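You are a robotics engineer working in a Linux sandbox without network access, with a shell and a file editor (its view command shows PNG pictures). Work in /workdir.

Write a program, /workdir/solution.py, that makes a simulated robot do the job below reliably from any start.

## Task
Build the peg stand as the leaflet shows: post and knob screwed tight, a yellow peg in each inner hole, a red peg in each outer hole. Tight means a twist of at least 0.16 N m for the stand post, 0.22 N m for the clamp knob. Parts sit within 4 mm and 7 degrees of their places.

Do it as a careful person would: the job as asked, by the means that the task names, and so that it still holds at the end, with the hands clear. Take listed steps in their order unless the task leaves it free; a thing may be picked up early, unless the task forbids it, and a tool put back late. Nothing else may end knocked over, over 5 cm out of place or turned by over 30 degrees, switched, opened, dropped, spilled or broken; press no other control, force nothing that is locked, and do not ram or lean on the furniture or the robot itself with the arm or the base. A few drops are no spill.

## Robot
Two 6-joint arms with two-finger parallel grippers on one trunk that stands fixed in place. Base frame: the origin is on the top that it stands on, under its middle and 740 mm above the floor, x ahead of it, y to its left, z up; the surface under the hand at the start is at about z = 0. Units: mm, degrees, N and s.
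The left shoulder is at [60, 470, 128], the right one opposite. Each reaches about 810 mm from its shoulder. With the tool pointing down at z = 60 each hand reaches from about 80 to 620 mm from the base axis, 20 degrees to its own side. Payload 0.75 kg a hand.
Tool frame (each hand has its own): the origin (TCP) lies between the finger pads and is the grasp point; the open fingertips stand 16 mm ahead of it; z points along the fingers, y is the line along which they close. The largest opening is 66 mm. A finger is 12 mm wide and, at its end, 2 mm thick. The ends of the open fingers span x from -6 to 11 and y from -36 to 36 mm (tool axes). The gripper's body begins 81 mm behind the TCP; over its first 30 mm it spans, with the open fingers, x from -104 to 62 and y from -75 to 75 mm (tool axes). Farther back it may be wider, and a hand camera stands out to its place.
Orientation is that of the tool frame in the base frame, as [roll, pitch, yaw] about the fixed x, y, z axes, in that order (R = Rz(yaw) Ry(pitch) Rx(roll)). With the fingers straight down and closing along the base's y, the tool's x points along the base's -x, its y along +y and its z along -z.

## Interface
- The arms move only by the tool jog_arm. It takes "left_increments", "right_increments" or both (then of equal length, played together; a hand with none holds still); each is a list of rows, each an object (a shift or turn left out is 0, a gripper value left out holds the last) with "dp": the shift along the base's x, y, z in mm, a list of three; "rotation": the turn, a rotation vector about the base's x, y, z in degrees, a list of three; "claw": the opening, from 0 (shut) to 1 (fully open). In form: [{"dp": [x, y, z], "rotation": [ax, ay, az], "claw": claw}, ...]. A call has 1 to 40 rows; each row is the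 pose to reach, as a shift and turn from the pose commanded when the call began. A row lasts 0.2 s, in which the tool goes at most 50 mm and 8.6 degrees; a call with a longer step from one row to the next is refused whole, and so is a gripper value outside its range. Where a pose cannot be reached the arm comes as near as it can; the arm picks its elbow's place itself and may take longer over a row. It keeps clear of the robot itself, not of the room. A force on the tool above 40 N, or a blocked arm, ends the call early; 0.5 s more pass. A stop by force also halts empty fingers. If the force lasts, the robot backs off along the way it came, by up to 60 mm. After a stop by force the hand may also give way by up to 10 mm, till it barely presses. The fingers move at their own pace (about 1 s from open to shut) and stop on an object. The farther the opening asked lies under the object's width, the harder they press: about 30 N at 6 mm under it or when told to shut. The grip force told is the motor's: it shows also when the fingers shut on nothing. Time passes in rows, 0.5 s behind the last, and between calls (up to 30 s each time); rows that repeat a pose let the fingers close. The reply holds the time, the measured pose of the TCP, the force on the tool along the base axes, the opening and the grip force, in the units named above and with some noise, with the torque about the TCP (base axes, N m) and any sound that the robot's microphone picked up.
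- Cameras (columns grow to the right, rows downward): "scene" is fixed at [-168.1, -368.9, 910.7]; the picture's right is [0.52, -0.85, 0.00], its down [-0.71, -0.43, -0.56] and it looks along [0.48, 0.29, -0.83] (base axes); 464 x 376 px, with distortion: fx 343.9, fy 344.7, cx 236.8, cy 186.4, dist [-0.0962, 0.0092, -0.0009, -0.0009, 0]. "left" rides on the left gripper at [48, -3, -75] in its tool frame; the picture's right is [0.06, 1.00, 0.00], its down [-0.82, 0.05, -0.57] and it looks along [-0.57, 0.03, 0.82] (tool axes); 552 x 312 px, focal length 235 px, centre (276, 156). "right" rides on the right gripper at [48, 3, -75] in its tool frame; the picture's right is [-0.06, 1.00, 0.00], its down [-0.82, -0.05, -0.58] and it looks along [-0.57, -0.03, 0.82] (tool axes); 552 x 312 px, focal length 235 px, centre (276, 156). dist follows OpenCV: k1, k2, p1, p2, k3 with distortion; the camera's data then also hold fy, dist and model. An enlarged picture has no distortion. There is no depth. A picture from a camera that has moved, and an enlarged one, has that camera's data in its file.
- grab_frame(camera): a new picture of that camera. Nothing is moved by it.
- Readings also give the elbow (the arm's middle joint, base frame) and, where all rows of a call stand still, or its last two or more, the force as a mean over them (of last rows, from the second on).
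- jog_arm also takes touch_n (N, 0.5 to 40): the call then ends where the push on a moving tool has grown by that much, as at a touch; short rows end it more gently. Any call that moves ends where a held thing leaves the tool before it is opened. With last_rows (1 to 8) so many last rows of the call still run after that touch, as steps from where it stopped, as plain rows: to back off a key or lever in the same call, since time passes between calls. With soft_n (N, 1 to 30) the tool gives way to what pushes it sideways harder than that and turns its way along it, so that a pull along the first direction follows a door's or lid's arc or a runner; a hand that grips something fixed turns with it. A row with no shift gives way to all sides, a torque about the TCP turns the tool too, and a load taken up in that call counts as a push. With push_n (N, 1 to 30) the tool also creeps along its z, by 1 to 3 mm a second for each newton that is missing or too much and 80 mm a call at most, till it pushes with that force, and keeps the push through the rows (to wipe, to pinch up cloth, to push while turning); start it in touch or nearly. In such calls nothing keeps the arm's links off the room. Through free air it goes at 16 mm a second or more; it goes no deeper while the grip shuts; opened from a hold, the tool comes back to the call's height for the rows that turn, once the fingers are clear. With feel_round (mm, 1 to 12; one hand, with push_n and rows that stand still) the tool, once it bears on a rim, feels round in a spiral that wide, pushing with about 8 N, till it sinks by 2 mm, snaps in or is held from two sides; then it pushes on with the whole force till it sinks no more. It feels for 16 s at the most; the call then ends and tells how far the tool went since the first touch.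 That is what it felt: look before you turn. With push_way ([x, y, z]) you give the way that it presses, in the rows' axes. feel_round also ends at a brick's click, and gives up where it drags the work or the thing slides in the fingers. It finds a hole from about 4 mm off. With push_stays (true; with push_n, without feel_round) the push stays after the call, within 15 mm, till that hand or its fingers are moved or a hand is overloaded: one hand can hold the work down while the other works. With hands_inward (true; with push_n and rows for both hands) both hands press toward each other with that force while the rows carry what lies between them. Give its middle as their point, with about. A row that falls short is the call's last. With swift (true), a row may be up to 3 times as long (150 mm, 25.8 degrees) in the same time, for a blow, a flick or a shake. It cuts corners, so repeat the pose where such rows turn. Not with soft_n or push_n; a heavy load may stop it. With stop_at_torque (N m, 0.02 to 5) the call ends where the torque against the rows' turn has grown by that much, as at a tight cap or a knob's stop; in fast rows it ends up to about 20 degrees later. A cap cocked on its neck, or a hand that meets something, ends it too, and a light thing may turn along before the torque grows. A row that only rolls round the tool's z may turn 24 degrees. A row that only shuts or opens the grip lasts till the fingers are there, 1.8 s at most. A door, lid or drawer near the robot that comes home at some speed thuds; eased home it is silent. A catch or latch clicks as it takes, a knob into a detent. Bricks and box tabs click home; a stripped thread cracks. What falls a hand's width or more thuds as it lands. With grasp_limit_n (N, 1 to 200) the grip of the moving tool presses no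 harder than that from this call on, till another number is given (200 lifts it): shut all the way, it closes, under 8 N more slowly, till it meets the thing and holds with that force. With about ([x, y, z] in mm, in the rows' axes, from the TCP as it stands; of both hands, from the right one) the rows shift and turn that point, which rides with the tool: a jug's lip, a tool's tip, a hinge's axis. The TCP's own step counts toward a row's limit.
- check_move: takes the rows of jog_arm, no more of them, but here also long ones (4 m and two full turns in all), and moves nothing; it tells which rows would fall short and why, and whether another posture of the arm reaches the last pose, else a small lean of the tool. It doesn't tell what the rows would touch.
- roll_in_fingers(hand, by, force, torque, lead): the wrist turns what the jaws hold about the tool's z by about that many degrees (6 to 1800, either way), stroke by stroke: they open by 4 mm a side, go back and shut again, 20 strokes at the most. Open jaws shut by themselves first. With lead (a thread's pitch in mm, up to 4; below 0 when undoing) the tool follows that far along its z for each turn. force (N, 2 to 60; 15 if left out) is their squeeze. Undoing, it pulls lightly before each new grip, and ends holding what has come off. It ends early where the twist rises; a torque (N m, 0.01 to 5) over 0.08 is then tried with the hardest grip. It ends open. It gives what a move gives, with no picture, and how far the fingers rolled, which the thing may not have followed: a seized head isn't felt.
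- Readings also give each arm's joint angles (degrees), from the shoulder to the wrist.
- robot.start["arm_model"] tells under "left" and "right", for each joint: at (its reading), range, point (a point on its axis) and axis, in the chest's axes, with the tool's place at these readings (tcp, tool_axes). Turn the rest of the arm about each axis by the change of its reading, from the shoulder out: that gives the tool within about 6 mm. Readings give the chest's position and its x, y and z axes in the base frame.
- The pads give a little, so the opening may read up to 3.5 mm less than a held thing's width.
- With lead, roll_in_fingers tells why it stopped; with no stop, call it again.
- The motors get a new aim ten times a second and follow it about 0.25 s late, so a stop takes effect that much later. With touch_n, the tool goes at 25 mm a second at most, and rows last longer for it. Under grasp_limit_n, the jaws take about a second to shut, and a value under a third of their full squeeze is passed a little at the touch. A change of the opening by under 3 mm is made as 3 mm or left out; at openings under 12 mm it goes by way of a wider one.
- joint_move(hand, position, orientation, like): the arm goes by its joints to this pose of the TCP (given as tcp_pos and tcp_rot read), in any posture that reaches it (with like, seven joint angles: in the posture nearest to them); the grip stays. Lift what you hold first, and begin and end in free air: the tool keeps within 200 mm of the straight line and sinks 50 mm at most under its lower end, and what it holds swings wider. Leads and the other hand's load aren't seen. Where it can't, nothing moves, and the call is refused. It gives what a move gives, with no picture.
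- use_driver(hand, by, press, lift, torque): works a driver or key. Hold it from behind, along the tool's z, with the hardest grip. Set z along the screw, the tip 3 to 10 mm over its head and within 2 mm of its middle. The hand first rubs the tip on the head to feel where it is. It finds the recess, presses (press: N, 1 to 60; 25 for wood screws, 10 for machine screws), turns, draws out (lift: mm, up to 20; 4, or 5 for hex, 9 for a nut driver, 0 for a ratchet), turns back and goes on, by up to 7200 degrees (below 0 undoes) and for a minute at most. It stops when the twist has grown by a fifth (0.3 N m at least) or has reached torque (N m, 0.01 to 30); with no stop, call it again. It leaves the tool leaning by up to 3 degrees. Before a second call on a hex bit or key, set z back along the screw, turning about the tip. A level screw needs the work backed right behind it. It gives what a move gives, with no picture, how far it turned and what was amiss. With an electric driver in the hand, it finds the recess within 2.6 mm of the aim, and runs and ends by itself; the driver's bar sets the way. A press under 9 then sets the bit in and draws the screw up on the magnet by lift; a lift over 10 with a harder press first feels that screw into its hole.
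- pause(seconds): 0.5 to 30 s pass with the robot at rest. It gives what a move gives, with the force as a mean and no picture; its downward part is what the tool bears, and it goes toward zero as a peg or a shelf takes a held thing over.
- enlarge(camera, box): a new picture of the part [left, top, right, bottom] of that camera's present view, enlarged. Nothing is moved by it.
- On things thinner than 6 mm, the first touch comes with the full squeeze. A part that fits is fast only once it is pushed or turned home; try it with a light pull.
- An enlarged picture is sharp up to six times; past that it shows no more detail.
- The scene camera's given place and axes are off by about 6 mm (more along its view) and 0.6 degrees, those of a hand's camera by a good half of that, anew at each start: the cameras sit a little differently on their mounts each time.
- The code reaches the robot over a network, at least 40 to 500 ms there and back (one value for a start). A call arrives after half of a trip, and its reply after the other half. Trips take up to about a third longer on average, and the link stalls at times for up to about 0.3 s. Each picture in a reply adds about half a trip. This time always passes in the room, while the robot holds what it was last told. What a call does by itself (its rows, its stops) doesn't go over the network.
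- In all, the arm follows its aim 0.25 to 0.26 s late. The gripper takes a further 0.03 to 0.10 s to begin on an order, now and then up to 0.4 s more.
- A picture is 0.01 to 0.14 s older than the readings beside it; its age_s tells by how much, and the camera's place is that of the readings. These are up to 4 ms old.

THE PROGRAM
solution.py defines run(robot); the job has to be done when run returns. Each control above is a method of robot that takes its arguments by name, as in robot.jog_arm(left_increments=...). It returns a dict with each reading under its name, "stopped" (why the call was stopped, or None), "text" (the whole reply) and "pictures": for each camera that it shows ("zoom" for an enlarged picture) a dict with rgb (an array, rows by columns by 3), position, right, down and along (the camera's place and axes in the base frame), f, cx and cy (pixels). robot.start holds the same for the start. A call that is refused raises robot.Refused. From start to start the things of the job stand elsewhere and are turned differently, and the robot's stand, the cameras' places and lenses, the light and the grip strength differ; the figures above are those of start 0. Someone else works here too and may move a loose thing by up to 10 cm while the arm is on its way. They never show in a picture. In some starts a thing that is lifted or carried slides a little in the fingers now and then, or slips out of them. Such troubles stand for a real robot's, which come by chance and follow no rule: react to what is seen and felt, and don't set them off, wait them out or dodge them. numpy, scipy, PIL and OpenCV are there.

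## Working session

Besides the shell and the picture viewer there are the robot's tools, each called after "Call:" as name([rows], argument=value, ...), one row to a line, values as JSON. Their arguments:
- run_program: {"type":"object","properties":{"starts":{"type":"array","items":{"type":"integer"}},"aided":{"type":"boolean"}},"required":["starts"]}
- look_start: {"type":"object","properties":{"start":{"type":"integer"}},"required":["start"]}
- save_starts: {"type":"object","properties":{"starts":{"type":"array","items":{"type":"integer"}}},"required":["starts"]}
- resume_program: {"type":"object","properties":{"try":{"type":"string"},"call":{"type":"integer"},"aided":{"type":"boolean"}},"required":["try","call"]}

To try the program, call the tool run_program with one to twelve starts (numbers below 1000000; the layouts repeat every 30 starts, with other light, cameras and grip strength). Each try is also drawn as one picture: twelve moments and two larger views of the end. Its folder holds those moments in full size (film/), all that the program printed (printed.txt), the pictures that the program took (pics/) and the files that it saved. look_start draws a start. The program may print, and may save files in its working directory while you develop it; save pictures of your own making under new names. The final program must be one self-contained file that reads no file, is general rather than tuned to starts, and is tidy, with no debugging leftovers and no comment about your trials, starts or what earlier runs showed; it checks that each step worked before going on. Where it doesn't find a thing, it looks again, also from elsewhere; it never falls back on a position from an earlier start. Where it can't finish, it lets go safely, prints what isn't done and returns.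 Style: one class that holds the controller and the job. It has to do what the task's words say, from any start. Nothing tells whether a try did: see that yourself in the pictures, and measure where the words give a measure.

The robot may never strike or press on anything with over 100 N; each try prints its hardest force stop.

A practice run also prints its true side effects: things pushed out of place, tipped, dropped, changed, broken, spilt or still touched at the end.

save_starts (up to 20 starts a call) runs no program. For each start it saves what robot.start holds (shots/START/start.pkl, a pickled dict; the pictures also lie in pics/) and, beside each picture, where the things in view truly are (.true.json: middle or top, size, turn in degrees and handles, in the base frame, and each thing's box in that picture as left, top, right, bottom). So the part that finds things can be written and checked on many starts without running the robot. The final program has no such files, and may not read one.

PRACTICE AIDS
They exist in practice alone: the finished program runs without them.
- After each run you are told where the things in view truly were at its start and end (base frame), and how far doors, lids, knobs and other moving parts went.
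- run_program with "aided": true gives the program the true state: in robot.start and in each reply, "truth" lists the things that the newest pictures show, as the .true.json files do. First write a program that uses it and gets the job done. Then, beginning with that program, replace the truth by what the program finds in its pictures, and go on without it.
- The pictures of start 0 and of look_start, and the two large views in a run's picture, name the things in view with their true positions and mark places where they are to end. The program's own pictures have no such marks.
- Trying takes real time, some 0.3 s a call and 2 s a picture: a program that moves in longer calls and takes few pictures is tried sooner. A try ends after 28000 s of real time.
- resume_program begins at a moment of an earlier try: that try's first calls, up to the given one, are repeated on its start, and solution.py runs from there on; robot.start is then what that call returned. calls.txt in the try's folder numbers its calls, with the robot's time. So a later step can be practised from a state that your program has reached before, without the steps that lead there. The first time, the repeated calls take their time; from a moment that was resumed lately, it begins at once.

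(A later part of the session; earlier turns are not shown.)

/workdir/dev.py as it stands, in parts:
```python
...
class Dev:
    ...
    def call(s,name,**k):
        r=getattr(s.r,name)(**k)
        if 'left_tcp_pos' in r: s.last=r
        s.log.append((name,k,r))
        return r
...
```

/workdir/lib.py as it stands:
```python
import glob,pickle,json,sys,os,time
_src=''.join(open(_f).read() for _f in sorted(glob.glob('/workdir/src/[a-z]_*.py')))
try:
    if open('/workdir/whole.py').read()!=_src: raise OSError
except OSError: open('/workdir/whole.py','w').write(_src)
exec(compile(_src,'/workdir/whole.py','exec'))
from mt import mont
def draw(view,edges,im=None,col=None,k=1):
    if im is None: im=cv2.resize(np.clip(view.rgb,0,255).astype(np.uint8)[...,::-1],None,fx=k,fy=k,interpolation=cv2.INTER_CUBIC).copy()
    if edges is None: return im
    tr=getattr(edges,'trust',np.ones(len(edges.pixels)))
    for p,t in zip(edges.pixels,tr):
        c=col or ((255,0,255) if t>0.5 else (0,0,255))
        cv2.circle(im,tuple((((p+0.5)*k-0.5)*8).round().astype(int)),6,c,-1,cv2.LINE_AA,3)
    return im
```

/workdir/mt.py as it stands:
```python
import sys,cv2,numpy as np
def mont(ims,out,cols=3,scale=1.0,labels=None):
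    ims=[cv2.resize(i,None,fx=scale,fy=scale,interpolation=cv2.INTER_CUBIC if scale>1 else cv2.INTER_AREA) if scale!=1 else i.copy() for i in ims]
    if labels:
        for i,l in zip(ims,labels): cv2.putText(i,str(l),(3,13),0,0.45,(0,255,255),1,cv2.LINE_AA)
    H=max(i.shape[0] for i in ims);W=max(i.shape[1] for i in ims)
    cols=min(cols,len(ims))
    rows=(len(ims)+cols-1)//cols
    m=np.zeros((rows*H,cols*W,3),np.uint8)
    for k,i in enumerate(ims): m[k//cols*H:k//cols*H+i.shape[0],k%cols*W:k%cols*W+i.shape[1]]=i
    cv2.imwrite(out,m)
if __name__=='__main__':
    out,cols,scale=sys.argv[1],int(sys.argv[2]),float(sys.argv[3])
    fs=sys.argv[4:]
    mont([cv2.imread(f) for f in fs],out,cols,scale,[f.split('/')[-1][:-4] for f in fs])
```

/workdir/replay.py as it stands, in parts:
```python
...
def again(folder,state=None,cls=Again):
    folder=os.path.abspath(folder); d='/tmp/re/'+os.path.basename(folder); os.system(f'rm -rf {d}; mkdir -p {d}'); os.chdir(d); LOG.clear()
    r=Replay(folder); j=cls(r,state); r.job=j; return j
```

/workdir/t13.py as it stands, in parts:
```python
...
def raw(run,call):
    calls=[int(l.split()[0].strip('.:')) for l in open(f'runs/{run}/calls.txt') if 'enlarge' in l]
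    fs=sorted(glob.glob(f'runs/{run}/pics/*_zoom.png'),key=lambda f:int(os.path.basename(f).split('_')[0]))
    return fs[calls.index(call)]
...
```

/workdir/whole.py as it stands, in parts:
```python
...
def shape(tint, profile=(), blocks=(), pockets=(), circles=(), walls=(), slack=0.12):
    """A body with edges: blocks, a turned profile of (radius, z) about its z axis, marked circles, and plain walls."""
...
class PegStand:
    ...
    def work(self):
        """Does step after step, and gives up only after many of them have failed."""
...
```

```bash
cd /workdir && grep -h -E "PICK arm" runs/033_start{61,68,72,82}/log.txt | cut -c1-120; cat t13.py
```

```text
[176 354s] PICK arm 1 left cost 0.6 w 14.8 T [19.8  0.   0.9] tilt 10
[216 421s] PICK arm 2 left cost 0.0 w 14.8 T [22.2  0.   0.9] tilt 10
[249 481s] PICK arm 4 left cost 0.0 w 14.8 T [21.  0.  1.] tilt 0
[257 504s] PICK arm 3 left cost 0.2 w 14.8 T [21.  0.  1.] tilt 0
[297 573s] PICK arm 4 left cost 0.0 w 14.8 T [18.6  0.   0.6] tilt 20
[201 345s] PICK arm 1 left cost 0.0 w 14.8 T [22.2  0.   0.9] tilt 10
[234 394s] PICK arm 2 left cost 0.0 w 14.8 T [17.5  0.   0.1] tilt 30
[27 48s] PICK arm 3 left cost 0.0 w 27 T [45.  0.  1.] tilt 0
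[182 392s] PICK arm 4 left cost 5.2 w 11.3 T [ 43.  -13.5  -6. ] tilt 0
[228 477s] PICK arm 2 left cost 0.5 w 11.3 T [43.  13.5 -6. ] tilt 180
[267 546s] PICK arm 1 left cost 0.0 w 27 T [45.  0.  5.] tilt 0
[309 622s] PICK arm 3 left cost 0.0 w 14.8 T [17.5  0.   0.1] tilt 30
[27 40s] PICK arm 2 left cost 0.3 w 27 T [89.  0.  1.] tilt 0
[208 386s] PICK arm 1 left cost 0.1 w 14.8 T [17.5  0.   0.1] tilt 30
[246 444s] PICK arm 2 left cost 0.0 w 14.8 T [21.  0.  1.] tilt 0
[323 552s] PICK arm 4 left cost 0.0 w 14.8 T [18.6  0.   0.6] tilt 20
from lib import *
import re
def raw(run,call):
    calls=[int(l.split()[0].strip('.:')) for l in open(f'runs/{run}/calls.txt') if 'enlarge' in l]
    fs=sorted(glob.glob(f'runs/{run}/pics/*_zoom.png'),key=lambda f:int(os.path.basename(f).split('_')[0]))
    return fs[calls.index(call)]
if __name__=='__main__':
    ims=[]
    for r,c in (('027_start64',63),('027_start61',111),('027_start64',112),('027_start61',88)):
        im=cv2.imread(raw(r,c)); im=(255*(im/255.)**0.6).astype(np.uint8); ims.append(cv2.resize(im,None,fx=1.6,fy=1.6,interpolation=cv2.INTER_CUBIC))
    cv2.imwrite('v/m.png',np.vstack([np.hstack(ims[:2]),np.hstack(ims[2:])]))
```

```bash
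cd /workdir && cat > rawv.py <<'EOF'
"""rawv.py run:call[:x0,y0,x1,y1] ... -> v/m.png"""
from t13 import *
ims=[]
for a in sys.argv[1:]:
    p=a.split(':'); im=cv2.imread(raw(p[0],int(p[1])))
    if len(p)>2:
        x0,y0,x1,y1=map(float,p[2].split(',')); h,w=im.shape[:2]; im=im[int(y0*h):int(y1*h),int(x0*w):int(x1*w)]
    im=(255*(im/255.)**0.7).astype(np.uint8); im=cv2.resize(im,(800,452),interpolation=cv2.INTER_CUBIC)
    cv2.putText(im,a[:20],(5,15),0,0.5,(0,0,255),1); ims.append(im)
if len(ims)%2 and len(ims)>1: ims.append(0*ims[0])
cv2.imwrite('v/m.png',np.vstack([np.hstack(ims[i:i+2]) for i in range(0,len(ims),2)]))
EOF
python rawv.py 033_start82:360:.25,.15,.75,.65 033_start82:346 033_start72:350:.25,.15,.75,.65 033_start68:275:.25,.15,.75,.65 2>&1 | tail -1; grep -E "see r" runs/033_start72/log.txt | awk '{n=substr($1,2)+0; if(n>335&&n<360) printf "%s ",n}'; grep -E "see r" runs/033_start68/log.txt | awk '{n=substr($1,2)+0; if(n>255&&n<285) printf "%s ",n}'
```

```text
ValueError: 275 is not in list
338 349 351 353 356 359 256 259 263 265 267 270 273 280 282 284 
```

```bash
cd /workdir && python rawv.py 033_start82:360:.25,.15,.75,.65 033_start82:346 033_start72:353:.25,.15,.75,.65 033_start68:267:.25,.15,.75,.65
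```

```text
Traceback (most recent call last):
  File "/workdir/rawv.py", line 5, in <module>
    p=a.split(':'); im=cv2.imread(raw(p[0],int(p[1])))
                                  ~~~^^^^^^^^^^^^^^^^
  File "/workdir/t13.py", line 6, in raw
    return fs[calls.index(call)]
              ~~~~~~~~~~~^^^^^^
ValueError: 353 is not in list
```

View /workdir/v/m.png

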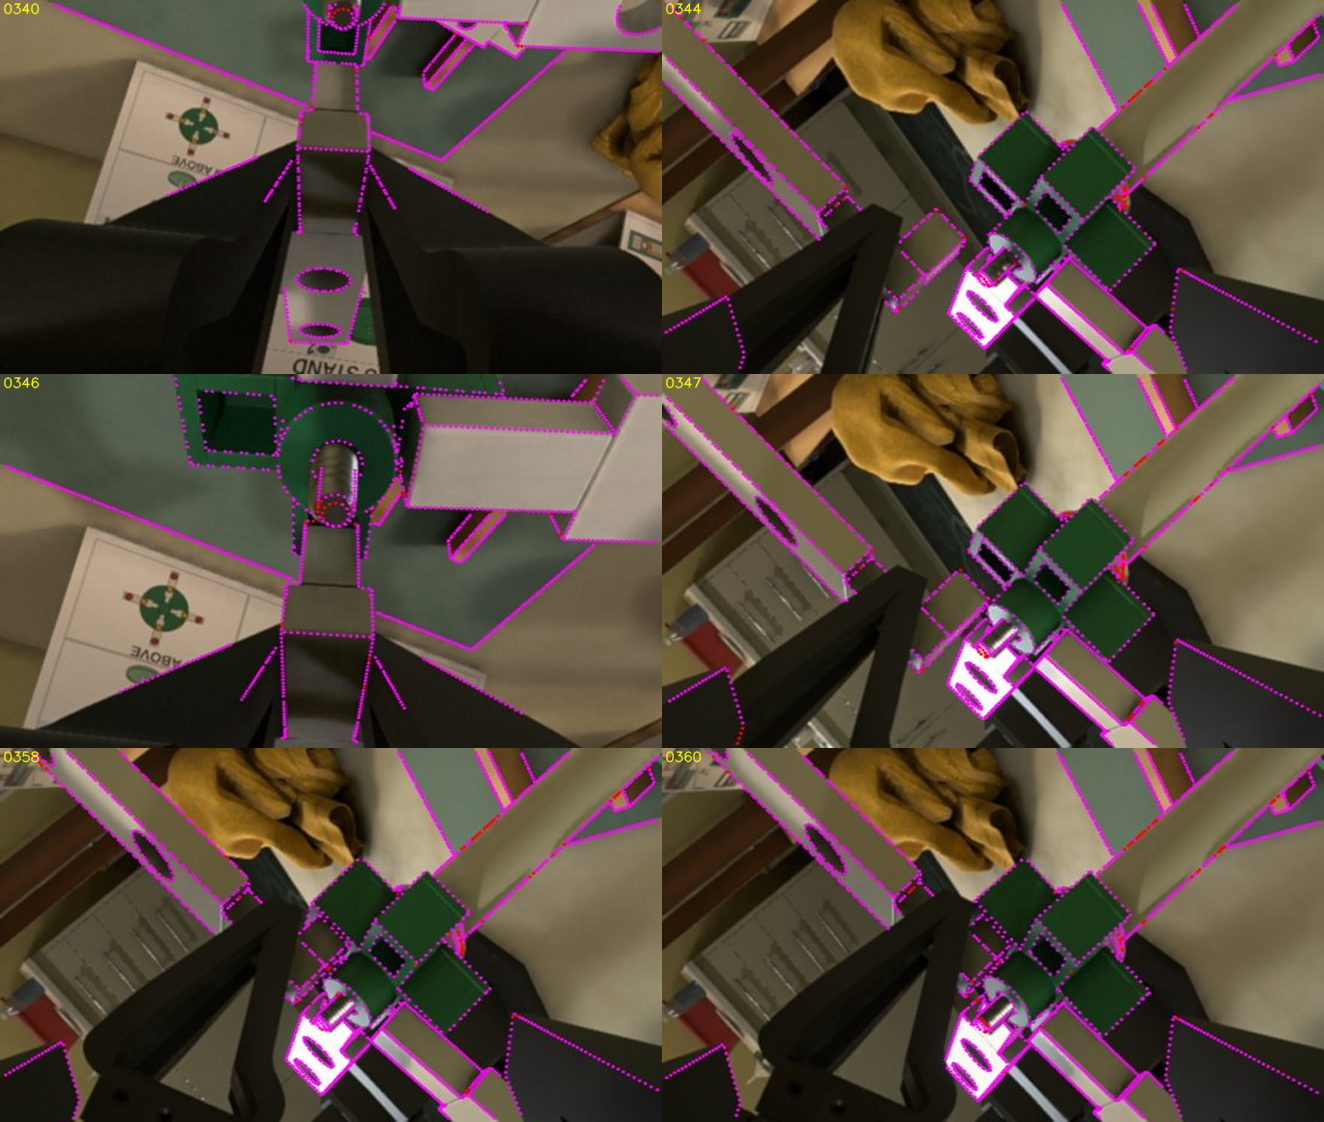

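```bash
cd /workdir && cat src/i_plan.py; sed -n 150,189p src/b_shape.py
```

```text
    # ------------------------------------------------------------ planning

    def stances(self, hand, name, frames, holds, rise, extra=0.0, least=LEAST_ROOM):
        """How well a hand holds a part that is at any of the frames, with room to rise and to back off.

        Gives a lower bound on the cost of each hold, and a function that gives a hold's best free stance or None."""
        tools = frames @ np.array([hold.T for hold in holds])[:, None]
        extremes = np.swapaxes(inverse(self.mat) @ tools @ HAND_EXTREMES.T, -1, -2)
        above = (extremes[..., 2] > ground(extremes)).all(-1)
        q = np.full((3, *above.shape, 2, 6), np.nan)
        q[:, above] = reach(self.arms[hand], np.array([tools[above], shifted(tools[above], rise * Z), tools[above] @ pose(-BACK * Z)]))
        cost = awkwardness(q).mean(0) + np.nan_to_num(np.abs(q - q[0]).max((0, -1)) / (40 * DEG)) ** 4 + np.reshape(extra, (-1, 1))
        obstacles = functools.cache(lambda: self.obstacles(hand, (name, other_hand(hand))))

        @functools.cache
        def best(k):
            found = None
            for frame, wrist in cheapest(np.where(cost[k] < TOO_DEAR, cost[k], np.inf), 16 if len(holds) > 1 else 120):
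                if found and cost[k, frame, wrist] > found.cost - 0.3:
                    break
                at, risen, backed = q[:, k, frame, wrist]
                room = TRAVEL_ROOM
                for posture in (at, backed, risen):
                    if room > least:
                        room = min(room, self.room(hand, posture, obstacles(), holds[k].opening, nimble=LEAST_ROOM - 1))
                total = cost[k, frame, wrist] + max(0, LEAST_ROOM + 3 - room) / 2
                if room > least and (not found or total < found.cost):
                    found = Record(cost=total, hand=hand, hold=holds[k], frame=frames[frame], risen=risen, backed=backed)
            return found

        return Record(bound=cost.min((1, 2)), best=best)

    def sockets(self, kind):
        """The free places for a kind of part: the part that carries each, and its pose on that part."""
        taken = [(socket.on, socket.index) for name, socket in self.seated.items() if PARTS[name] == kind]
        return [Record(on=on, index=i, T=T) for on in ("foot", *self.seated) if PARTS[on] == SEATS[kind].on
                for i, T in enumerate(SEATS[kind].places) if (on, i) not in taken]

    def insertions(self, hand, name, socket, holds, least=LEAST_ROOM):
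        kind, extra = PARTS[name], 0.0
        frames = self.at(socket.on) @ socket.T @ pose((SEATS[kind].rest + SEATS[kind].gap) * Z)
        frames = frames @ (ALIKE[kind] if kind == "arm" else ROUND)
        if kind == "hub":
            extra = (wrap(np.arctan2(frames[:, 1, 0], frames[:, 0, 0]) - HUB_TURN
                          - bearing(SHOULDER["left"] - frames[0, :3, 3]), 90 * DEG) / (15 * DEG)) ** 2
        return self.stances(hand, name, frames, holds, SEATS[kind].depth - SEATS[kind].gap + HOVER, extra, least)

    def pickups(self, hand, name, holds, least=LEAST_ROOM):
        corners = carry(self.at(name, "mat"), self.parts[name].model.corners)
        frame = shifted(self.at(name), max(0, (ground(corners) - corners[:, 2]).max()) * Z)
        return self.stances(hand, name, frame @ ALIKE[PARTS[name]], holds, RISE, least=least)

    def next_pick(self, kind):
        """Shares the loose parts of a kind out among the free places, and plans the hardest of these moves.

        Gives the part, its place, and the stance for picking it up, or None where it needs a change of grip."""
        names, sockets = [name for name in PARTS if PARTS[name] == kind and name not in self.seated], self.sockets(kind)
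        cost, stances = np.full((len(names), len(sockets)), 2 * TOO_DEAR), {}
        own = np.array([hold.cost + hold.lever for hold in grasps(kind)])
        for hand in HANDS:
            insertions = [self.insertions(hand, names[0], socket, grasps(kind)) for socket in sockets]
            for i, name in enumerate(names):
                pickups = self.pickups(hand, name, grasps(kind))
                for j, insertion in enumerate(insertions):
                    total, stance = cheapest_hold(own, [pickups, insertion], min(GOOD_ENOUGH, cost[i, j]))
                    if stance:
                        cost[i, j], stances[i, j] = total, stance
        i, j = max(zip(*linear_sum_assignment(cost)), key=lambda pair: cost[pair])
        return names[i], sockets[j], stances.get((i, j))

    def any_pick(self, name):
        """A stance for picking a part up that is to change its place or its grip."""
        holds = loose_grasps(PARTS[name])
        own = np.array([hold.cost - hold.lever / 2 + hold.tilt + 1.5 for hold in holds])
        for least in (LEAST_ROOM, 4, 1):
            stance = min((cheapest_hold(own, [self.pickups(hand, name, holds, least)]) for hand in HANDS), key=lambda found: found[0])[1]
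            if stance:
                return stance
        raise Trouble(f"cannot get hold of the {name}")

    def held(self, hand):
        """The present hold of a hand, as the only one of a list."""
        return [Record(**{**vars(self.arms[hand].hold), "T": self.at(hand, self.arms[hand].held)})]

    def setdowns(self, hand):
        """Stances, the best first, in which a hand can put its part down, clear of other things and of the foot's way."""
        name = self.arms[hand].held
        model, alike = self.parts[name].model, ALIKE[PARTS[name]]
        stops = [self.at("foot", "mat")[:3, 3], *(self.site(*side) for side in SIDES["knob" in self.tight:])]
        track = np.vstack([np.linspace(a, b, 10) for a, b in zip(stops, stops[1:])])
        points = np.vstack([carry(inverse(self.mat), self.obstacles(hand, (other_hand(hand),)).points),
                            *(ring(r, 0, r // 2, spot) for spot in track for r in (30, 60, 90))])
        frames = (pose(SHELF + np.outer(ground(SHELF) - MAT_TOP, Z))[:, None] @ lying(PARTS[name])).reshape(-1, 4, 4)
        outlines = np.einsum("nij,kj->nki", frames[:, :2, :3], model.skin[::1 + len(model.skin) // 80]) + frames[:, None, :2, 3]
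        gaps = cKDTree(points[:, :2]).query(outlines, distance_upper_bound=35)[0].min(1).clip(0, 35)
        beyond = (np.abs(outlines) - MAT_SIZE).max(2)
        free = (gaps > 14) & ((beyond.max(1) < 0) | (beyond.min(1) > 30))
        frames, crowding = self.mat @ frames[free], (35 - gaps[free]) / 10 + 4 * (beyond.min(1) > 0)[free]
        past = distance_to_way(carry(self.mat, stops[1]), SHOULDER[hand], frames[:, :3, 3])
        crowding += 4 * (1 - past / 230).clip(0)
        cost = awkwardness(reach(self.arms[hand], frames[:, None] @ alike[::2] @ self.held(hand)[0].T)).min((1, 2))
        for (i,) in cheapest(cost + crowding + 2 * self.random.random(len(cost)), 400):
            for drop in (0, 5):
                stance = self.stances(hand, name, shifted(frames[i], drop * Z) @ alike, self.held(hand), RISE,
                                      crowding[i] + drop, LEAST_ROOM - 2).best(0)
                if stance:
                    stance.frame, stance.drop = shifted(stance.frame, -drop * Z), drop
                    yield stance
                    break

    def offers(self, hand):
        """Postures, the best first, in which a hand holds its part out to the other, with the part's pose."""
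        arm, obstacles, load = self.arms[hand], self.obstacles(hand, (other_hand(hand),)), self.load(hand)
        tools = np.array([pose(np.tile(point, (len(ATTITUDES), 1)), ATTITUDES) for point in MEETING_POINTS])
        q = reach(arm, tools)
        cost = awkwardness(q) + 2 * self.random.random(q.shape[:-1])
        for index in cheapest(cost, 600):
            if self.room(hand, q[index], obstacles, load=load) >= TRAVEL_ROOM:
                yield Record(cost=awkwardness(q[index]), q=q[index], frame=tools[index[:2]] @ load[1])

    def change_of_grip(self, giver):
        """Plans how a held part gets into a grasp that can put it in, by way of the mat or of the other hand.

        Gives where the giver takes it and the stance in which it is taken again."""
        name = self.arms[giver].held
        kind, options = PARTS[name], []
        setdowns = list(itertools.islice(self.setdowns(giver), 40))
        for hand in HANDS:
            insertions = [self.insertions(hand, name, socket, grasps(kind)) for socket in self.sockets(kind)]
            worth = []
            for k, hold in enumerate(grasps(kind)):
                fitting = [insertion.best(k).cost for insertion in insertions if insertion.bound[k] < 3 and insertion.best(k)]
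                worth.append(hold.cost + (hold.lever + min(fitting) if fitting else 6 + hold.tilt))
            routes = [(setdowns, grasps(kind), np.array(worth), ALIKE[kind], RISE)]
            if hand != giver:
                giving = carry(self.at(giver, name), gripper_skin(self.arms[giver].hold.opening))
                holds = [(Record(**{**vars(grasps(kind)[k]), "T": S @ grasps(kind)[k].T}), worth[k])
                         for k in np.argsort(worth)[:150] for S in ALIKE[kind][::1 + len(ALIKE[kind]) // 8]]
                holds = list(itertools.islice(((hold, cost) for hold, cost in holds if clearance(
                    gripper(hold.opening).body.planes, carry(inverse(hold.T), giving)).min() > 10), 60))
                routes.append((list(itertools.islice(self.offers(giver), 150)), [hold for hold, _ in holds],
                               np.array([cost + 1 for _, cost in holds]), ALIKE[kind][:1], 0.0))
            for stops, holds, own, alike, rise in routes:
                if stops and holds:
                    frames = (np.array([stop.frame for stop in stops])[:, None] @ alike[::1 + len(alike) // 16]).reshape(-1, 4, 4)
                    each = len(frames) // len(stops)
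                    cost, stance = cheapest_hold(own, [self.stances(hand, name, frames, holds, rise, np.repeat([s.cost for s in stops], each))])
                    if stance:
                        options.append((cost, stops[np.abs(frames - stance.frame).sum((1, 2)).argmin() // each], stance))
        if not options:
            raise Trouble(f"no way to change the grip on the {name}")
        return min(options, key=lambda option: option[0])[1:]


@functools.lru_cache(maxsize=None)
def gripper(opening):
    """The models of a hand at this opening: its fingers' ends with their edges, the rest, and all of it."""
    tip, middle, root = ((-3.0, 7.0), (-0.1, 1.55)), ((-24, 19), (5.8, 28.5)), ((-28, 26), (3, 40))
    fingers = [taper(opening, side, {-44: middle, 16: tip}) for side in (1, -1)]
    tips = [shape(BLACK, blocks=[finger]) for finger in fingers]
    for model in tips:
        shown = model.points[:, 2] > -25
        model.points, model.ways = model.points[shown], model.ways[shown]
    roots = [taper(opening, side, {-81: root, -42: (middle[0], root[1])}) for side in (1, -1)]
    return Record(tips=tips, ends=body(fingers), bulk=body(roots + PALM), fingers=body(fingers + roots),
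                  body=body(fingers + roots + PALM))


@functools.lru_cache(maxsize=None)
def gripper_skin(opening):
    return skin(gripper(opening).body.solids, 10.0)


def ground(points):
    """The height of the mat or the table under points in the mat's frame."""
    return MAT_TOP * (np.abs(points[..., :2]) < MAT_SIZE).all(-1)


def cloud(points):
    """Points sorted into cells, so that the far ones can be passed over."""
    cells = np.floor(points / CELL).astype(int)
    _, first, cell = np.unique(cells @ [1, 1000, 1000000], return_index=True, return_inverse=True)
    return Record(points=points, cell=cell, centres=(cells[first] + 0.5) * CELL)


def gap_to(planes, T, obstacles, limit):
    """The clearance, up to a limit, between solids at T and a cloud."""
    back = inverse(T)
    near = clearance(planes, carry(back, obstacles.centres)) < limit + 0.87 * CELL
    if not near.any():
        return limit
    return min(limit, float(clearance(planes, carry(back, obstacles.points[near[obstacles.cell]])).min()))
```

```bash
cd /workdir && ./lg 033_start64 185 232 175 | grep -v -E "travel|jaws"
```

```text
[185 291s] see r f468 chi 6 foot:83 post:79 arm1:82 arm4:79 mat [80, 87]
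[185 291s] post true [268. 91. 157.] tilt 0 yaw -60 err [1.7 -1.1 1.3] dtilt 0.7
[185 291s] foot true [268. 91. 28.] tilt 0 yaw -17 err [1.7 -1.2 -0.] dtilt 0.1 | tip [1.1 -1. 1.] lean [-0.5 0.4] sd [1.1 0.8 0.4]
[185 291s] STEP fit_part ('hub',)
[185 291s] PICK hub right cost 0.2 w 58 T [-8.4 0. 20.1] tilt 50
[190 303s] see r f542 chi 2 hub:89 mat [87]
[190 303s] hub true [385. -76. 25.] tilt 0 yaw -171 err [2.5 -1. -0.] dtilt 0.4
[191 305s] glide r [24.1 8.3 -21.2] err [0.1 -0.7 0.9] [0.2 0.1 0.2] F [-4. -5.6 2.7] 
[192 305s] see r f442 chi 2 hub:88 mat [58]
[192 305s] hub true [385. -76. 25.] tilt 0 yaw -171 err [2.4 -1.2 -0.3] dtilt 0.0
[193 307s] glide r [15.2 2.8 -13.3] err [-0.3 -0.3 0.4] [-0.3 -0.1 0.1] F [-3.6 -4.9 3.] 
[195 310s] glide r [0. 0. 60.] err [0.2 1.5 -0.2] [-0.5 -0. 0.3] F [-0.5 0.4 -6.1] 
[196 310s] see r f379 chi 0 hub:88 mat [84]
[196 310s] hub true [386. -75. 85.] tilt 1 yaw -171 err [1.9 -0.4 0.] dtilt -0.4
[196 310s] picked, slip [0.3 0.1 1.] [-0.1 -0.4 -0.1]
[196 310s] INSERT hub right post 0 cost 0.1
[200 316s] see r f378 chi 7 post:64 hub:88 mat []
[200 316s] hub true [269. 91. 322.] tilt 1 yaw -152 err [1.6 -1.4 0.9] dtilt -0.3
[203 322s] see l f463 chi 60 foot:87 post:65 hub:84 knob:86 y1:77 y2:80 y3:77 y4:68 r1:78 r2:70 r3:63 r4:72 mat [81, 72, 85]
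[203 322s] hub true [269. 91. 322.] tilt 1 yaw -152 err [-0.6 -2. 0.] dtilt -0.1
[203 322s] post true [268. 91. 157.] tilt 0 yaw -60 err [-0.6 1.5 -0.] dtilt 1.0 | tip [-3.2 -5.6 70.9] lean [-0.3 -0.1] sd [0.2 0.3 0.3]
[204 323s] glide r [-2.9 5.5 -13.] err [-0.7 0.4 -1.4] [0.1 -0.2 0.] F [1.2 2.3 3.8] 
[205 323s] see r f378 chi 28 post:24 hub:87 arm2:84 mat [68]
[206 323s] see l f475 chi 21 foot:88 post:64 hub:82 knob:85 y2:77 y3:82 y4:71 r1:78 r2:72 r3:68 r4:76 mat [82, 77, 83]
[206 323s] hub true [266. 97. 308.] tilt 1 yaw -151 err [-0.9 -2.6 0.4] dtilt 0.4
[206 323s] post true [268. 91. 157.] tilt 0 yaw -60 err [-0.2 0.8 -0.5] dtilt 1.0 | tip [0.6 1. 57.9] lean [0.3 0.4] sd [0.2 0.3 0.2]
[207 325s] glide r [0.6 -1.2 -2.9] err [0.6 0.3 1.6] [-0.2 0.1 0.1] F [1.4 16.9 5.8] 
[208 326s] glide r [-0.5 -0.4 -4.6] err [1. -0.4 -1.6] [-0. -0.1 -0.] F [2.6 16.1 4.7] 
[209 327s] glide r [-1. 0.4 -0.9] err [0.3 0.4 -2.6] [-0. -0.2 0.1] F [1.8 13.2 7.2] 
[210 329s] glide r [0.1 -0.1 -8.] err [-0.7 -1.3 8.1] [0.8 0.2 -0.1] F [1.5 13.8 6.2] push
[211 329s] see l f482 chi 9 foot:88 post:71 hub:82 knob:87 y2:75 y3:80 y4:75 r1:80 r3:68 r4:75 mat [82, 75, 85]
[211 329s] hub true [266. 95. 297.] tilt 1 yaw -151 err [-0.5 -2.2 0.6] dtilt 0.2
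[211 329s] post true [268. 91. 157.] tilt 0 yaw -60 err [-0.3 0.3 0.6] dtilt 0.6 | tip [1.1 1.3 45.9] lean [-0.5 0.3] sd [0.2 0.7 0.4]
[212 330s] glide r [0.1 0. -8.9] err [0. -1.6 7.7] [0.5 -0.1 -0.1] F [0.7 14. 6.4] push
[213 330s] see l f480 chi 6 foot:88 post:71 hub:82 knob:85 y2:77 y3:81 y4:76 r1:80 r3:70 r4:75 mat [83, 73, 84]
[213 330s] hub true [266. 93. 296.] tilt 1 yaw -151 err [-0.6 -1.6 0.3] dtilt 0.4
[213 330s] post true [268. 91. 157.] tilt 0 yaw -60 err [-0.4 0.5 0.6] dtilt 0.6 | tip [-0.4 0.4 44.7] lean [-1.1 0.1] sd [0.2 0.7 0.4]
[214 332s] glide r [0. 0. 15.3] err [-1.2 -0.6 4.2] [0.4 0.4 0.2] F [-1.4 -13.7 -6.1] 
[215 332s] see r f374 chi 7 post:63 hub:89 mat []
[215 332s] hub true [265. 92. 316.] tilt 2 yaw -151 err [-0.2 -1. 0.7] dtilt -0.7
[216 332s] see l f473 chi 23 foot:88 post:66 hub:84 knob:84 y1:74 y2:75 y3:79 y4:74 r1:77 r2:72 r3:69 r4:75 mat [81, 73, 82]
[216 332s] hub true [265. 92. 316.] tilt 2 yaw -151 err [-0.9 -1.7 0.5] dtilt -0.8
[216 332s] post true [268. 91. 157.] tilt 0 yaw -60 err [-0.4 1.7 -0.2] dtilt 1.1 | tip [-4. -1. 65.7] lean [-1.3 -1.3] sd [0.2 0.3 0.2]
[217 334s] glide r [1.2 4.6 -7.7] err [1.6 -0.6 1.] [0. -0.3 -0.1] F [-1.8 -13.5 -5.9] 
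[218 334s] see r f389 chi 49 post:60 hub:81 arm2:83 mat [68]
[219 334s] see l f475 chi 13 foot:88 post:64 hub:81 knob:86 y1:82 y2:84 y3:81 y4:73 r1:79 r2:74 r3:71 r4:74 mat [81, 71, 81]
[219 334s] hub true [268. 96. 310.] tilt 1 yaw -152 err [-0.8 -2.8 0.] dtilt 0.6
[219 334s] post true [268. 91. 157.] tilt 0 yaw -60 err [-0.4 1.6 -0.7] dtilt 1.2 | tip [0.1 -2.6 59.7] lean [0.3 0.3] sd [0.2 0.2 0.1]
[220 335s] glide r [-2.2 1. -4.7] err [-0.1 -0.3 -1.5] [-0.2 -0. -0.1] F [2. 15.1 5.9] 
[221 336s] glide r [0.1 0.3 -1.5] err [-1.4 0.7 -1.2] [0.1 0.2 0.3] F [0.8 16.3 5.4] 
[222 338s] glide r [1.5 -0.7 -1.3] err [0.3 -0.9 0.1] [0. 0.1 -0.2] F [-0.3 4.4 1.1] 
[223 339s] glide r [-0.4 1. 8.4] err [-0.5 0. 2.] [0.3 0.1 0.4] F [-1.7 -14.3 -6.2] 
[224 340s] glide r [0.6 -0.1 -8.] err [1.2 -2.4 2.4] [0.1 -0.2 -0.6] F [-0.7 -2.6 -3.] 
[225 341s] glide r [-1.2 2.4 -4.9] err [-0. 1.4 0.4] [0.5 -0. 0.] F [0.8 6.8 2.5] 
[226 342s] glide r [-0.1 -1.3 8.1] err [0.6 1.2 -2.4] [-0. -0.2 0.1] F [-1.1 -14.1 -7.2] 
[227 344s] glide r [-0.4 -1.3 -3.6] err [0.4 -0.6 -0.1] [-0.6 -0.2 0.1] F [2.5 16.3 4.9] 
[228 345s] glide r [-0.3 0.6 -2.4] err [-0.3 0. 0.2] [0.2 0.3 -0.3] F [2. 14.2 4.] 
[229 346s] glide r [0.2 -0.1 -10.7] err [-0. 0.3 7.6] [0.8 -0.3 0.4] F [1.9 13.1 6.4] push
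[230 346s] see l f482 chi 7 foot:89 post:72 hub:83 knob:86 y2:75 y3:81 y4:77 r1:82 r3:69 r4:75 mat [82, 79, 84]
[230 346s] hub true [266. 97. 297.] tilt 1 yaw -152 err [-1.1 -1.7 0.8] dtilt 0.5
[230 346s] post true [268. 91. 157.] tilt 0 yaw -60 err [-0.3 0.5 0.7] dtilt 0.5 | tip [2.7 3.1 46.1] lean [-0.8 0.6] sd [0.2 0.7 0.4]
[231 348s] glide r [0.1 -0. -9.1] err [-0.4 -0.4 9.1] [0.9 -0.3 0.2] F [1.8 12. 6.4] push
[232 348s] see l f482 chi 4 foot:89 post:72 hub:82 knob:87 y2:82 y3:80 y4:80 r1:81 r3:69 r4:77 mat [82, 72, 84]
[232 348s] hub true [265. 97. 297.] tilt 2 yaw -152 err [-0.3 -1.5 1.] dtilt 0.1
[232 348s] post true [268. 91. 157.] tilt 0 yaw -60 err [-0.3 0.6 0.7] dtilt 0.6 | tip [3. 3.3 46.4] lean [-1.7 0.2] sd [0.2 0.7 0.4]
```

```bash
cd /workdir && d=runs/033_start64/o; python mt.py v/m.png 2 1.3 $d/0200.jpg $d/0203.jpg $d/0205.jpg $d/0218.jpg
```

```text
(no output)
```

View /workdir/v/m.png

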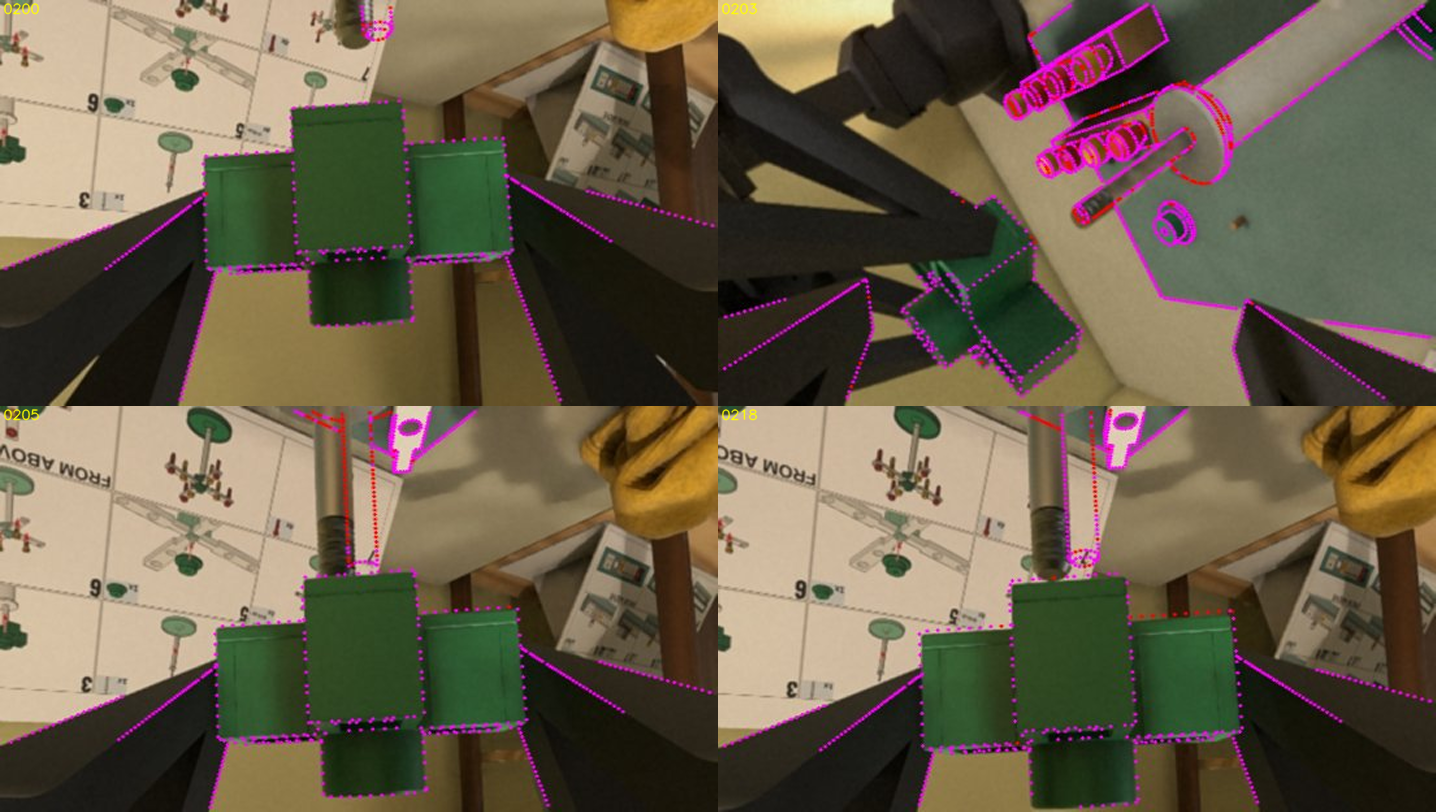

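```bash
cd /workdir && ./lg 033_start68 138 150 150 | grep -v -E "travel|jaws|glide"; ./lg 033_start68 168 176 170 | grep -v -E "travel"; ./lg 033_start64 76 83 170; d=runs/033_start68/o; python mt.py v/m.png 2 1.2 $d/0143.jpg $d/0145.jpg $d/0173.jpg runs/033_start64/o/0082.jpg
```

```text
[138 246s] see r f478 chi 16 foot:62 post:74 arm1:79 mat [76]
[138 246s] post true [263. 95. 157.] tilt 0 yaw -88 err [2.4 -5.3 0.9] dtilt 0.1
[138 246s] foot true [263. 95. 28.] tilt 0 yaw -73 err [2.1 -6.9 0.] dtilt 0.1 | tip [0.3 1.7 0.6] lean [0.1 -0.] sd [1. 0.8 0.4]
[138 246s] STEP fit_part ('hub',)
[138 246s] PICK hub left cost 0.0 w 58 T [-1.2 0. 19.9] tilt 10
[143 262s] see l f447 chi 1 hub:29 mat [88]
[143 262s] hub true [402. 5. 25.] tilt 0 yaw 145 err [41.3 38.2 1.5] dtilt 1.5
[143 262s] TROUBLE the hub is not where it was ['fit_part', 'pick', 'pick', 'lose']
[143 262s] STEP seek ('hub', array([88.4, 6.1]))
[145 267s] see l f392 chi 25 foot:87 post:89 mat [86]
[145 267s] STEP fit_part ('hub',)
[145 267s] PICK hub left cost 0.3 w 58 T [-3.5 0. 19.1] tilt 30
[148 272s] see l f447 chi 9 foot:88 hub:87 mat []
[148 272s] hub true [402. 5. 25.] tilt 0 yaw 145 err [2.1 -5.9 -0.2] dtilt 0.7
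[150 274s] see l f350 chi 5 foot:86 hub:87 mat []
[150 274s] hub true [402. 5. 25.] tilt 0 yaw 145 err [1.9 -6.5 0.6] dtilt 0.7
[168 298s] see r f460 chi 5 post:70 arm2:71 arm3:86 arm4:63 hub:86 mat [87]
[168 298s] hub true [264. 94. 292.] tilt 1 yaw 123 err [-0.3 -3.4 -2.] dtilt -0.3
[168 298s] post true [263. 95. 157.] tilt 0 yaw -88 err [0.4 -6.2 0.1] dtilt 0.4 | tip [2. 1.5 38.9] lean [-0.3 -0.2] sd [0.2 0.7 0.4]
[169 301s] glide l [-0.2 0.1 -34.9] err [0.6 0.4 0.1] [0.1 -0.1 0.1] F [8.1 -9.1 4.] push
[170 301s] see r f463 chi 4 post:70 arm2:71 arm3:86 arm4:64 hub:84 mat [88]
[170 301s] hub true [264. 95. 256.] tilt 1 yaw 123 err [-0.7 -3.5 -1.6] dtilt -0.4
[170 301s] post true [263. 95. 157.] tilt 0 yaw -88 err [0.2 -6.5 0.3] dtilt 0.3 | tip [2.5 1.8 3.1] lean [-0.6 -0.2] sd [0.2 0.6 0.3]
[171 302s] jaws l 66.0 -> 65.9 0.0
[172 304s] glide l [23.6 14.3 47.6] err [0.8 1. -0.6] [0.4 -0.2 0.] F [-8.8 7.6 -9.8] 
[173 304s] see r f724 chi 9 post:66 arm3:86 arm4:61 hub:87 mat [88]
[173 304s] hub true [263. 95. 251.] tilt 0 yaw 123 err [-0. -3.6 -1.7] dtilt 0.3
[173 304s] post true [263. 95. 157.] tilt 0 yaw -88 err [0.4 -6.6 0.1] dtilt 0.3 | tip [2.1 1.7 -1.7] lean [-0.4 0.3] sd [0.2 0.6 0.3]
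[173 304s] TROUBLE the hub does not sit in its place ['fit_part', 'insert', 'insert', 'check_seat']
[173 304s] STEP fit_part ('hub',)
[173 304s] PICK hub left cost 0.0 w 58 T [-4.5 0. 18.4] tilt 40
[175 310s] jaws l 66.0 -> 65.9 0.1
[76 116s] glide r [0. 0. -12.3] err [0.1 1.4 8.8] [1.3 -0.3 0.1] F [-2.3 -7.7 6.8] push
[77 116s] see l f461 chi 3 foot:78 post:81 knob:86 mat [83]
[77 116s] post true [272. 89. 169.] tilt 1 yaw -58 err [-1.7 -2.2 1.] dtilt -0.7
[77 116s] foot true [270. 89. 28.] tilt 0 yaw -15 err [0.7 -4.1 0.] dtilt 0.1 | tip [-0.9 1.6 12.7] lean [0.2 0.2] sd [0.6 0.7 0.4]
[78 118s] glide r [0. 0. -11.2] err [1.2 1.1 3.7] [0.4 0.2 0.2] F [-0.1 -3.7 3.] push
[79 118s] see l f461 chi 2 foot:77 post:80 mat [82]
[79 118s] post true [271. 91. 162.] tilt 1 yaw -60 err [1.2 -2.8 0.8] dtilt 0.4
[79 118s] foot true [270. 89. 29.] tilt 1 yaw -15 err [0.7 -4.2 -0.9] dtilt -1.0 | tip [-1. 1.5 5.5] lean [1.1 0.9] sd [0.6 0.7 0.5]
[80 119s] jaws r 38.0 -> 37.7 0.1
[81 121s] glide r [-27.1 -47.8 -2.1] err [-0.5 1.2 2.1] [0.5 0.4 0.1] F [1.6 5.4 -4.3] 
[82 121s] see l f464 chi 10 foot:61 post:83 knob:83 mat [83, 86, 85]
[82 121s] post true [268. 91. 161.] tilt 0 yaw -60 err [0.5 -5.6 1.1] dtilt 1.8
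[82 121s] foot true [268. 91. 28.] tilt 0 yaw -17 err [1.6 -5.1 -0.2] dtilt 0.1 | tip [-2.6 3.2 5.1] lean [0.6 -1.6] sd [0.8 1. 0.6]
[82 121s] TROUBLE the post does not sit in its place ['fit_part', 'insert', 'insert', 'check_seat']
[82 121s] STEP fit_part ('post',)
[82 121s] PICK post left cost 0.0 w 22 T [-6.9 0. 106.2] tilt 80
```

View /workdir/v/m.png

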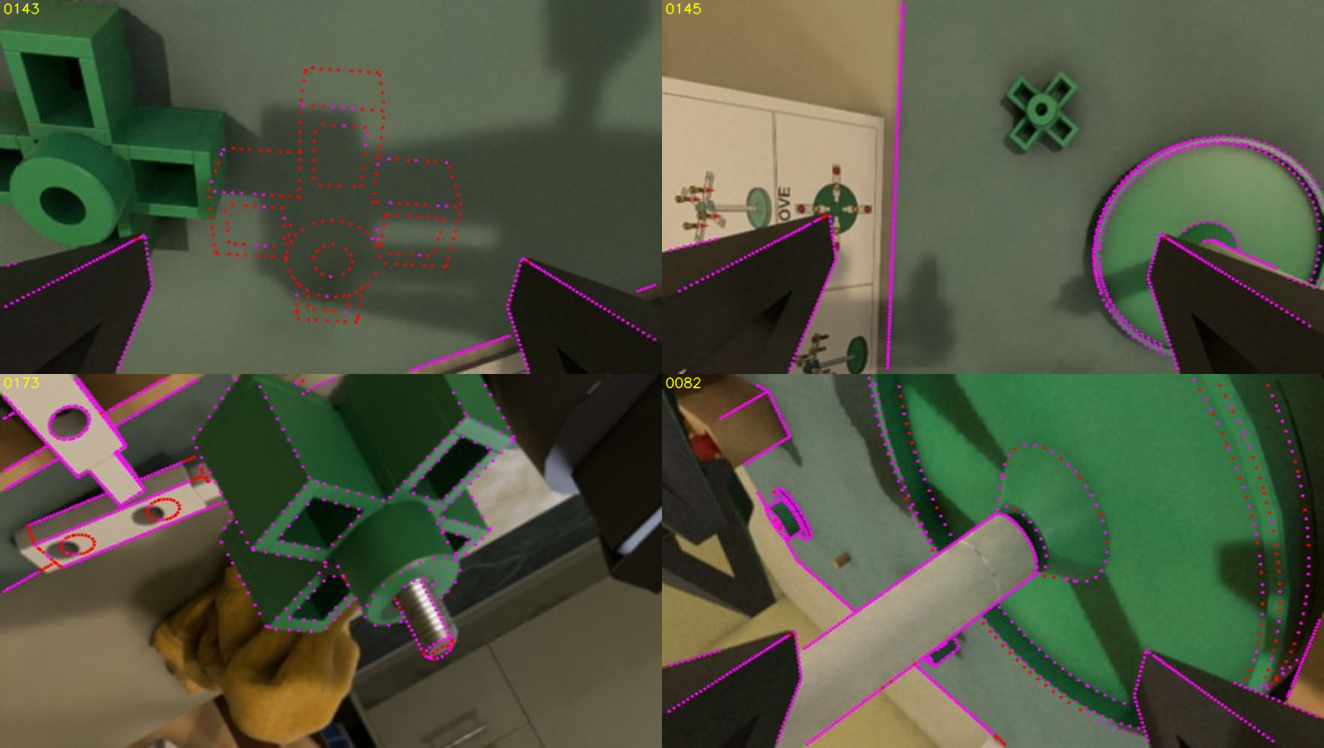

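```bash
cd /workdir && cat replay.py | head -60; cat lib.py | head -40; cat ed.py
```

```text
"""offline replay of a run's readings and pictures through the present code"""
from devjob import *
import devjob
from PIL import Image
def loadall(f):
    out=[]
    with open(f,'rb') as fh:
        while True:
            try: out.append(pickle.load(fh))
            except EOFError: return out
class End(BaseException): pass
class Replay:
    replay=True
    class Refused(Exception): pass
    def __init__(s,folder):
        st=int(folder.split('start')[1].strip('/')); f=folder+'/start.pkl'
        s.start=pickle.load(open(f if os.path.exists(f) else f'/workdir/shots/{st}/start.pkl','rb'))
        s.calls={c[0]:c for c in loadall(folder+'/calls.pkl')}; s.pics=sorted(glob.glob(folder+'/pics/*_zoom.png'),key=lambda f:int(os.path.basename(f).split('_')[0]))
        s.n=min(s.calls)-1 if min(s.calls)>3 else 0; s.last=s.start; s.job=None
    def step(s):
        if s.n+1 in s.calls: s.n+=1; s.last={**s.calls[s.n][3],'text':''}
        if s.job: s.job.robot.n=s.n
        return s.last
    def jog_arm(s,**k): return s.step()
    joint_move=pause=jog_arm
    def enlarge(s,**k):
        while s.n+1 in s.calls: s.job.read(s.step())
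        if not s.pics: raise End
        s.n+=1; s.job.robot.n=s.n; f=s.pics.pop(0); p=json.load(open(f[:-3]+'json')); p['rgb']=np.array(Image.open(f).convert('RGB'))
        return {'pictures':{'zoom':p},'text':'','time_s':s.last['time_s']}
class Again(Dev):
    def travel(s,h,goal):
        r=s.robot.r
        while r.n+1 in r.calls:
            c=r.calls[r.n+1]; k=c[2]; mine=k.get('hand')==h or (h+'_increments' in k and 'claw' not in k[h+'_increments'][0])
            if not mine: break
            s.read(r.step())
            if np.abs(s.arms[h].q-goal).max()<2*DEG: break
def again(folder,state=None,cls=Again):
    folder=os.path.abspath(folder); d='/tmp/re/'+os.path.basename(folder); os.system(f'rm -rf {d}; mkdir -p {d}'); os.chdir(d); LOG.clear()
    r=Replay(folder); j=cls(r,state); r.job=j; return j
import glob,pickle,json,sys,os,time
_src=''.join(open(_f).read() for _f in sorted(glob.glob('/workdir/src/[a-z]_*.py')))
try:
    if open('/workdir/whole.py').read()!=_src: raise OSError
except OSError: open('/workdir/whole.py','w').write(_src)
exec(compile(_src,'/workdir/whole.py','exec'))
from mt import mont
def draw(view,edges,im=None,col=None,k=1):
    if im is None: im=cv2.resize(np.clip(view.rgb,0,255).astype(np.uint8)[...,::-1],None,fx=k,fy=k,interpolation=cv2.INTER_CUBIC).copy()
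    if edges is None: return im
    tr=getattr(edges,'trust',np.ones(len(edges.pixels)))
    for p,t in zip(edges.pixels,tr):
        c=col or ((255,0,255) if t>0.5 else (0,0,255))
        cv2.circle(im,tuple((((p+0.5)*k-0.5)*8).round().astype(int)),6,c,-1,cv2.LINE_AA,3)
    return im
def sub(f,a,b,n=1):
    f='/workdir/src/'+f if not f.startswith(('/','.')) else f
    s=open(f).read(); assert s.count(a)>=1,(f,a); assert n==0 or s.count(a)==1,('many',f,a); open(f,'w').write(s.replace(a,b))
def cut(f,a,b,new):
    """replace from the start of a up to (not including) b; b None = to the end"""
    f='/workdir/src/'+f if not f.startswith(('/','.')) else f
    s=open(f).read(); i=s.index(a); j=len(s) if b is None else s.index(b,i+1); open(f,'w').write(s[:i]+new+s[j:])
```

```bash
cd /workdir && cat > t20.py <<'EOF'
"""collect edge residuals by replay"""
from replay import *
class C(Again):
    def match(s,view,*a,**k):
        r=super().match(view,*a,**k)
        for x in view.sights:
            if x.name in PARTS and x.quality>0.58 and view.hand and hasattr(x.edges,'miss'):
                e=x.edges; OUT.append(dict(call=s.robot.n,name=x.name,seated=x.name in s.seated,T=s.at(x.name,view.camera),f=view.f,q=x.quality,**{k:getattr(e,k) for k in('points','normals','outer','scale','miss','trust')}))
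        return r
    def save(s,t): pass
    def travel(s,h,g): PegStand.travel(s,h,g)
OUT=[]
run=sys.argv[1]; j=again('runs/'+run,cls=C)
try: j.work()
except (End,Stop): pass
except Exception: traceback.print_exc()
print(run,j.robot.n,len(OUT)); pickle.dump(OUT,open(f'/tmp/res_{run}.pkl','wb'))
EOF
export OMP_NUM_THREADS=1; time (echo 033_start61 033_start64 033_start68 033_start60 033_start73 033_start77 | xargs -n1 -P2 timeout 250 python t20.py 2>&1 | grep -v Trying | tail -8)
```

```text
    run=sys.argv[1]; j=again('runs/'+run,cls=C)
                       ~~~~~^^^^^^^^^^^^^^^^^^^
  File "/workdir/replay.py", line 41, in again
    r=Replay(folder); j=cls(r,state); r.job=j; return j
  File "/workdir/replay.py", line 17, in __init__
    s.start=pickle.load(open(f if os.path.exists(f) else f'/workdir/shots/{st}/start.pkl','rb'))
                        ~~~~^^^^^^^^^^^^^^^^^^^^^^^^^^^^^^^^^^^^^^^^^^^^^^^^^^^^^^^^^^^^^^^^^^^
FileNotFoundError: [Errno 2] No such file or directory: '/workdir/shots/77/start.pkl'
real	0m2.050s
user	0m3.671s
sys	0m0.251s
```

```bash
cd /workdir && ls runs/033_start61 | head -30 | tr '\n' ' '; ls runs/033_start61/pics | head -4; ls shots | tr '\n' ' '
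```

```text
calls.pkl calls.txt ck_01.pkl ck_02.pkl ck_03.pkl ck_04.pkl ck_05.pkl ck_06.pkl ck_07.pkl ck_08.pkl ck_09.pkl ck_10.pkl ck_11.pkl ck_12.pkl ck_13.pkl film film.png leads.pkl log.txt o pics printed.txt solution.py 000_left.json
000_left.png
000_right.json
000_right.png
0 1 10 11 12 13 14 15 16 17 18 19 2 20 21 22 23 24 25 26 27 28 29 3 31 32 33 36 39 4 40 41 48 5 50 51 52 54 6 7 8 9 
```

Call:
save_starts(starts=[60,61,64,68,72,73,77,82])

```text
shots/60: start.pkl, pics/000_scene.true.json, pics/000_right.true.json, pics/000_left.true.json
shots/61: start.pkl, pics/000_scene.true.json, pics/000_right.true.json, pics/000_left.true.json
shots/64: start.pkl, pics/000_scene.true.json, pics/000_right.true.json, pics/000_left.true.json
shots/68: start.pkl, pics/000_scene.true.json, pics/000_right.true.json, pics/000_left.true.json
shots/72: start.pkl, pics/000_scene.true.json, pics/000_right.true.json, pics/000_left.true.json
shots/73: start.pkl, pics/000_scene.true.json, pics/000_right.true.json, pics/000_left.true.json
shots/77: start.pkl, pics/000_scene.true.json, pics/000_right.true.json, pics/000_left.true.json
shots/82: start.pkl, pics/000_scene.true.json, pics/000_right.true.json, pics/000_left.true.json
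```

```bash
cd /workdir && export OMP_NUM_THREADS=1; time (echo 033_start61 033_start64 033_start68 033_start60 033_start73 033_start77 | xargs -n1 -P2 timeout 180 python t20.py 2>&1 | grep -v Trying | tail -8)
```

```text
033_start61 345 269
Not done: knob not in its place, yellow 1 not in its place, yellow 2 not in its place, yellow 3 not in its place, yellow 4 not in its place, red 1 not in its place, red 2 not in its place, red 3 not in its place, red 4 not in its place, arm 2 not in its place, arm 3 not in its place, arm 4 not in its place, knob not tight
033_start68 365 422
033_start60 197 122
Not done: post not in its place, hub not in its place, knob not in its place, yellow 1 not in its place, yellow 2 not in its place, yellow 3 not in its place, yellow 4 not in its place, red 1 not in its place, red 2 not in its place, red 3 not in its place, red 4 not in its place, arm 1 not in its place, arm 2 not in its place, arm 3 not in its place, arm 4 not in its place, post not tight, knob not tight
033_start73 225 164
Not done: post not in its place, hub not in its place, knob not in its place, yellow 1 not in its place, yellow 2 not in its place, yellow 3 not in its place, yellow 4 not in its place, red 1 not in its place, red 2 not in its place, red 3 not in its place, red 4 not in its place, arm 1 not in its place, arm 2 not in its place, arm 3 not in its place, arm 4 not in its place, post not tight, knob not tight
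033_start77 221 113
real	1m48.490s
user	3m27.277s
sys	0m2.116s
```

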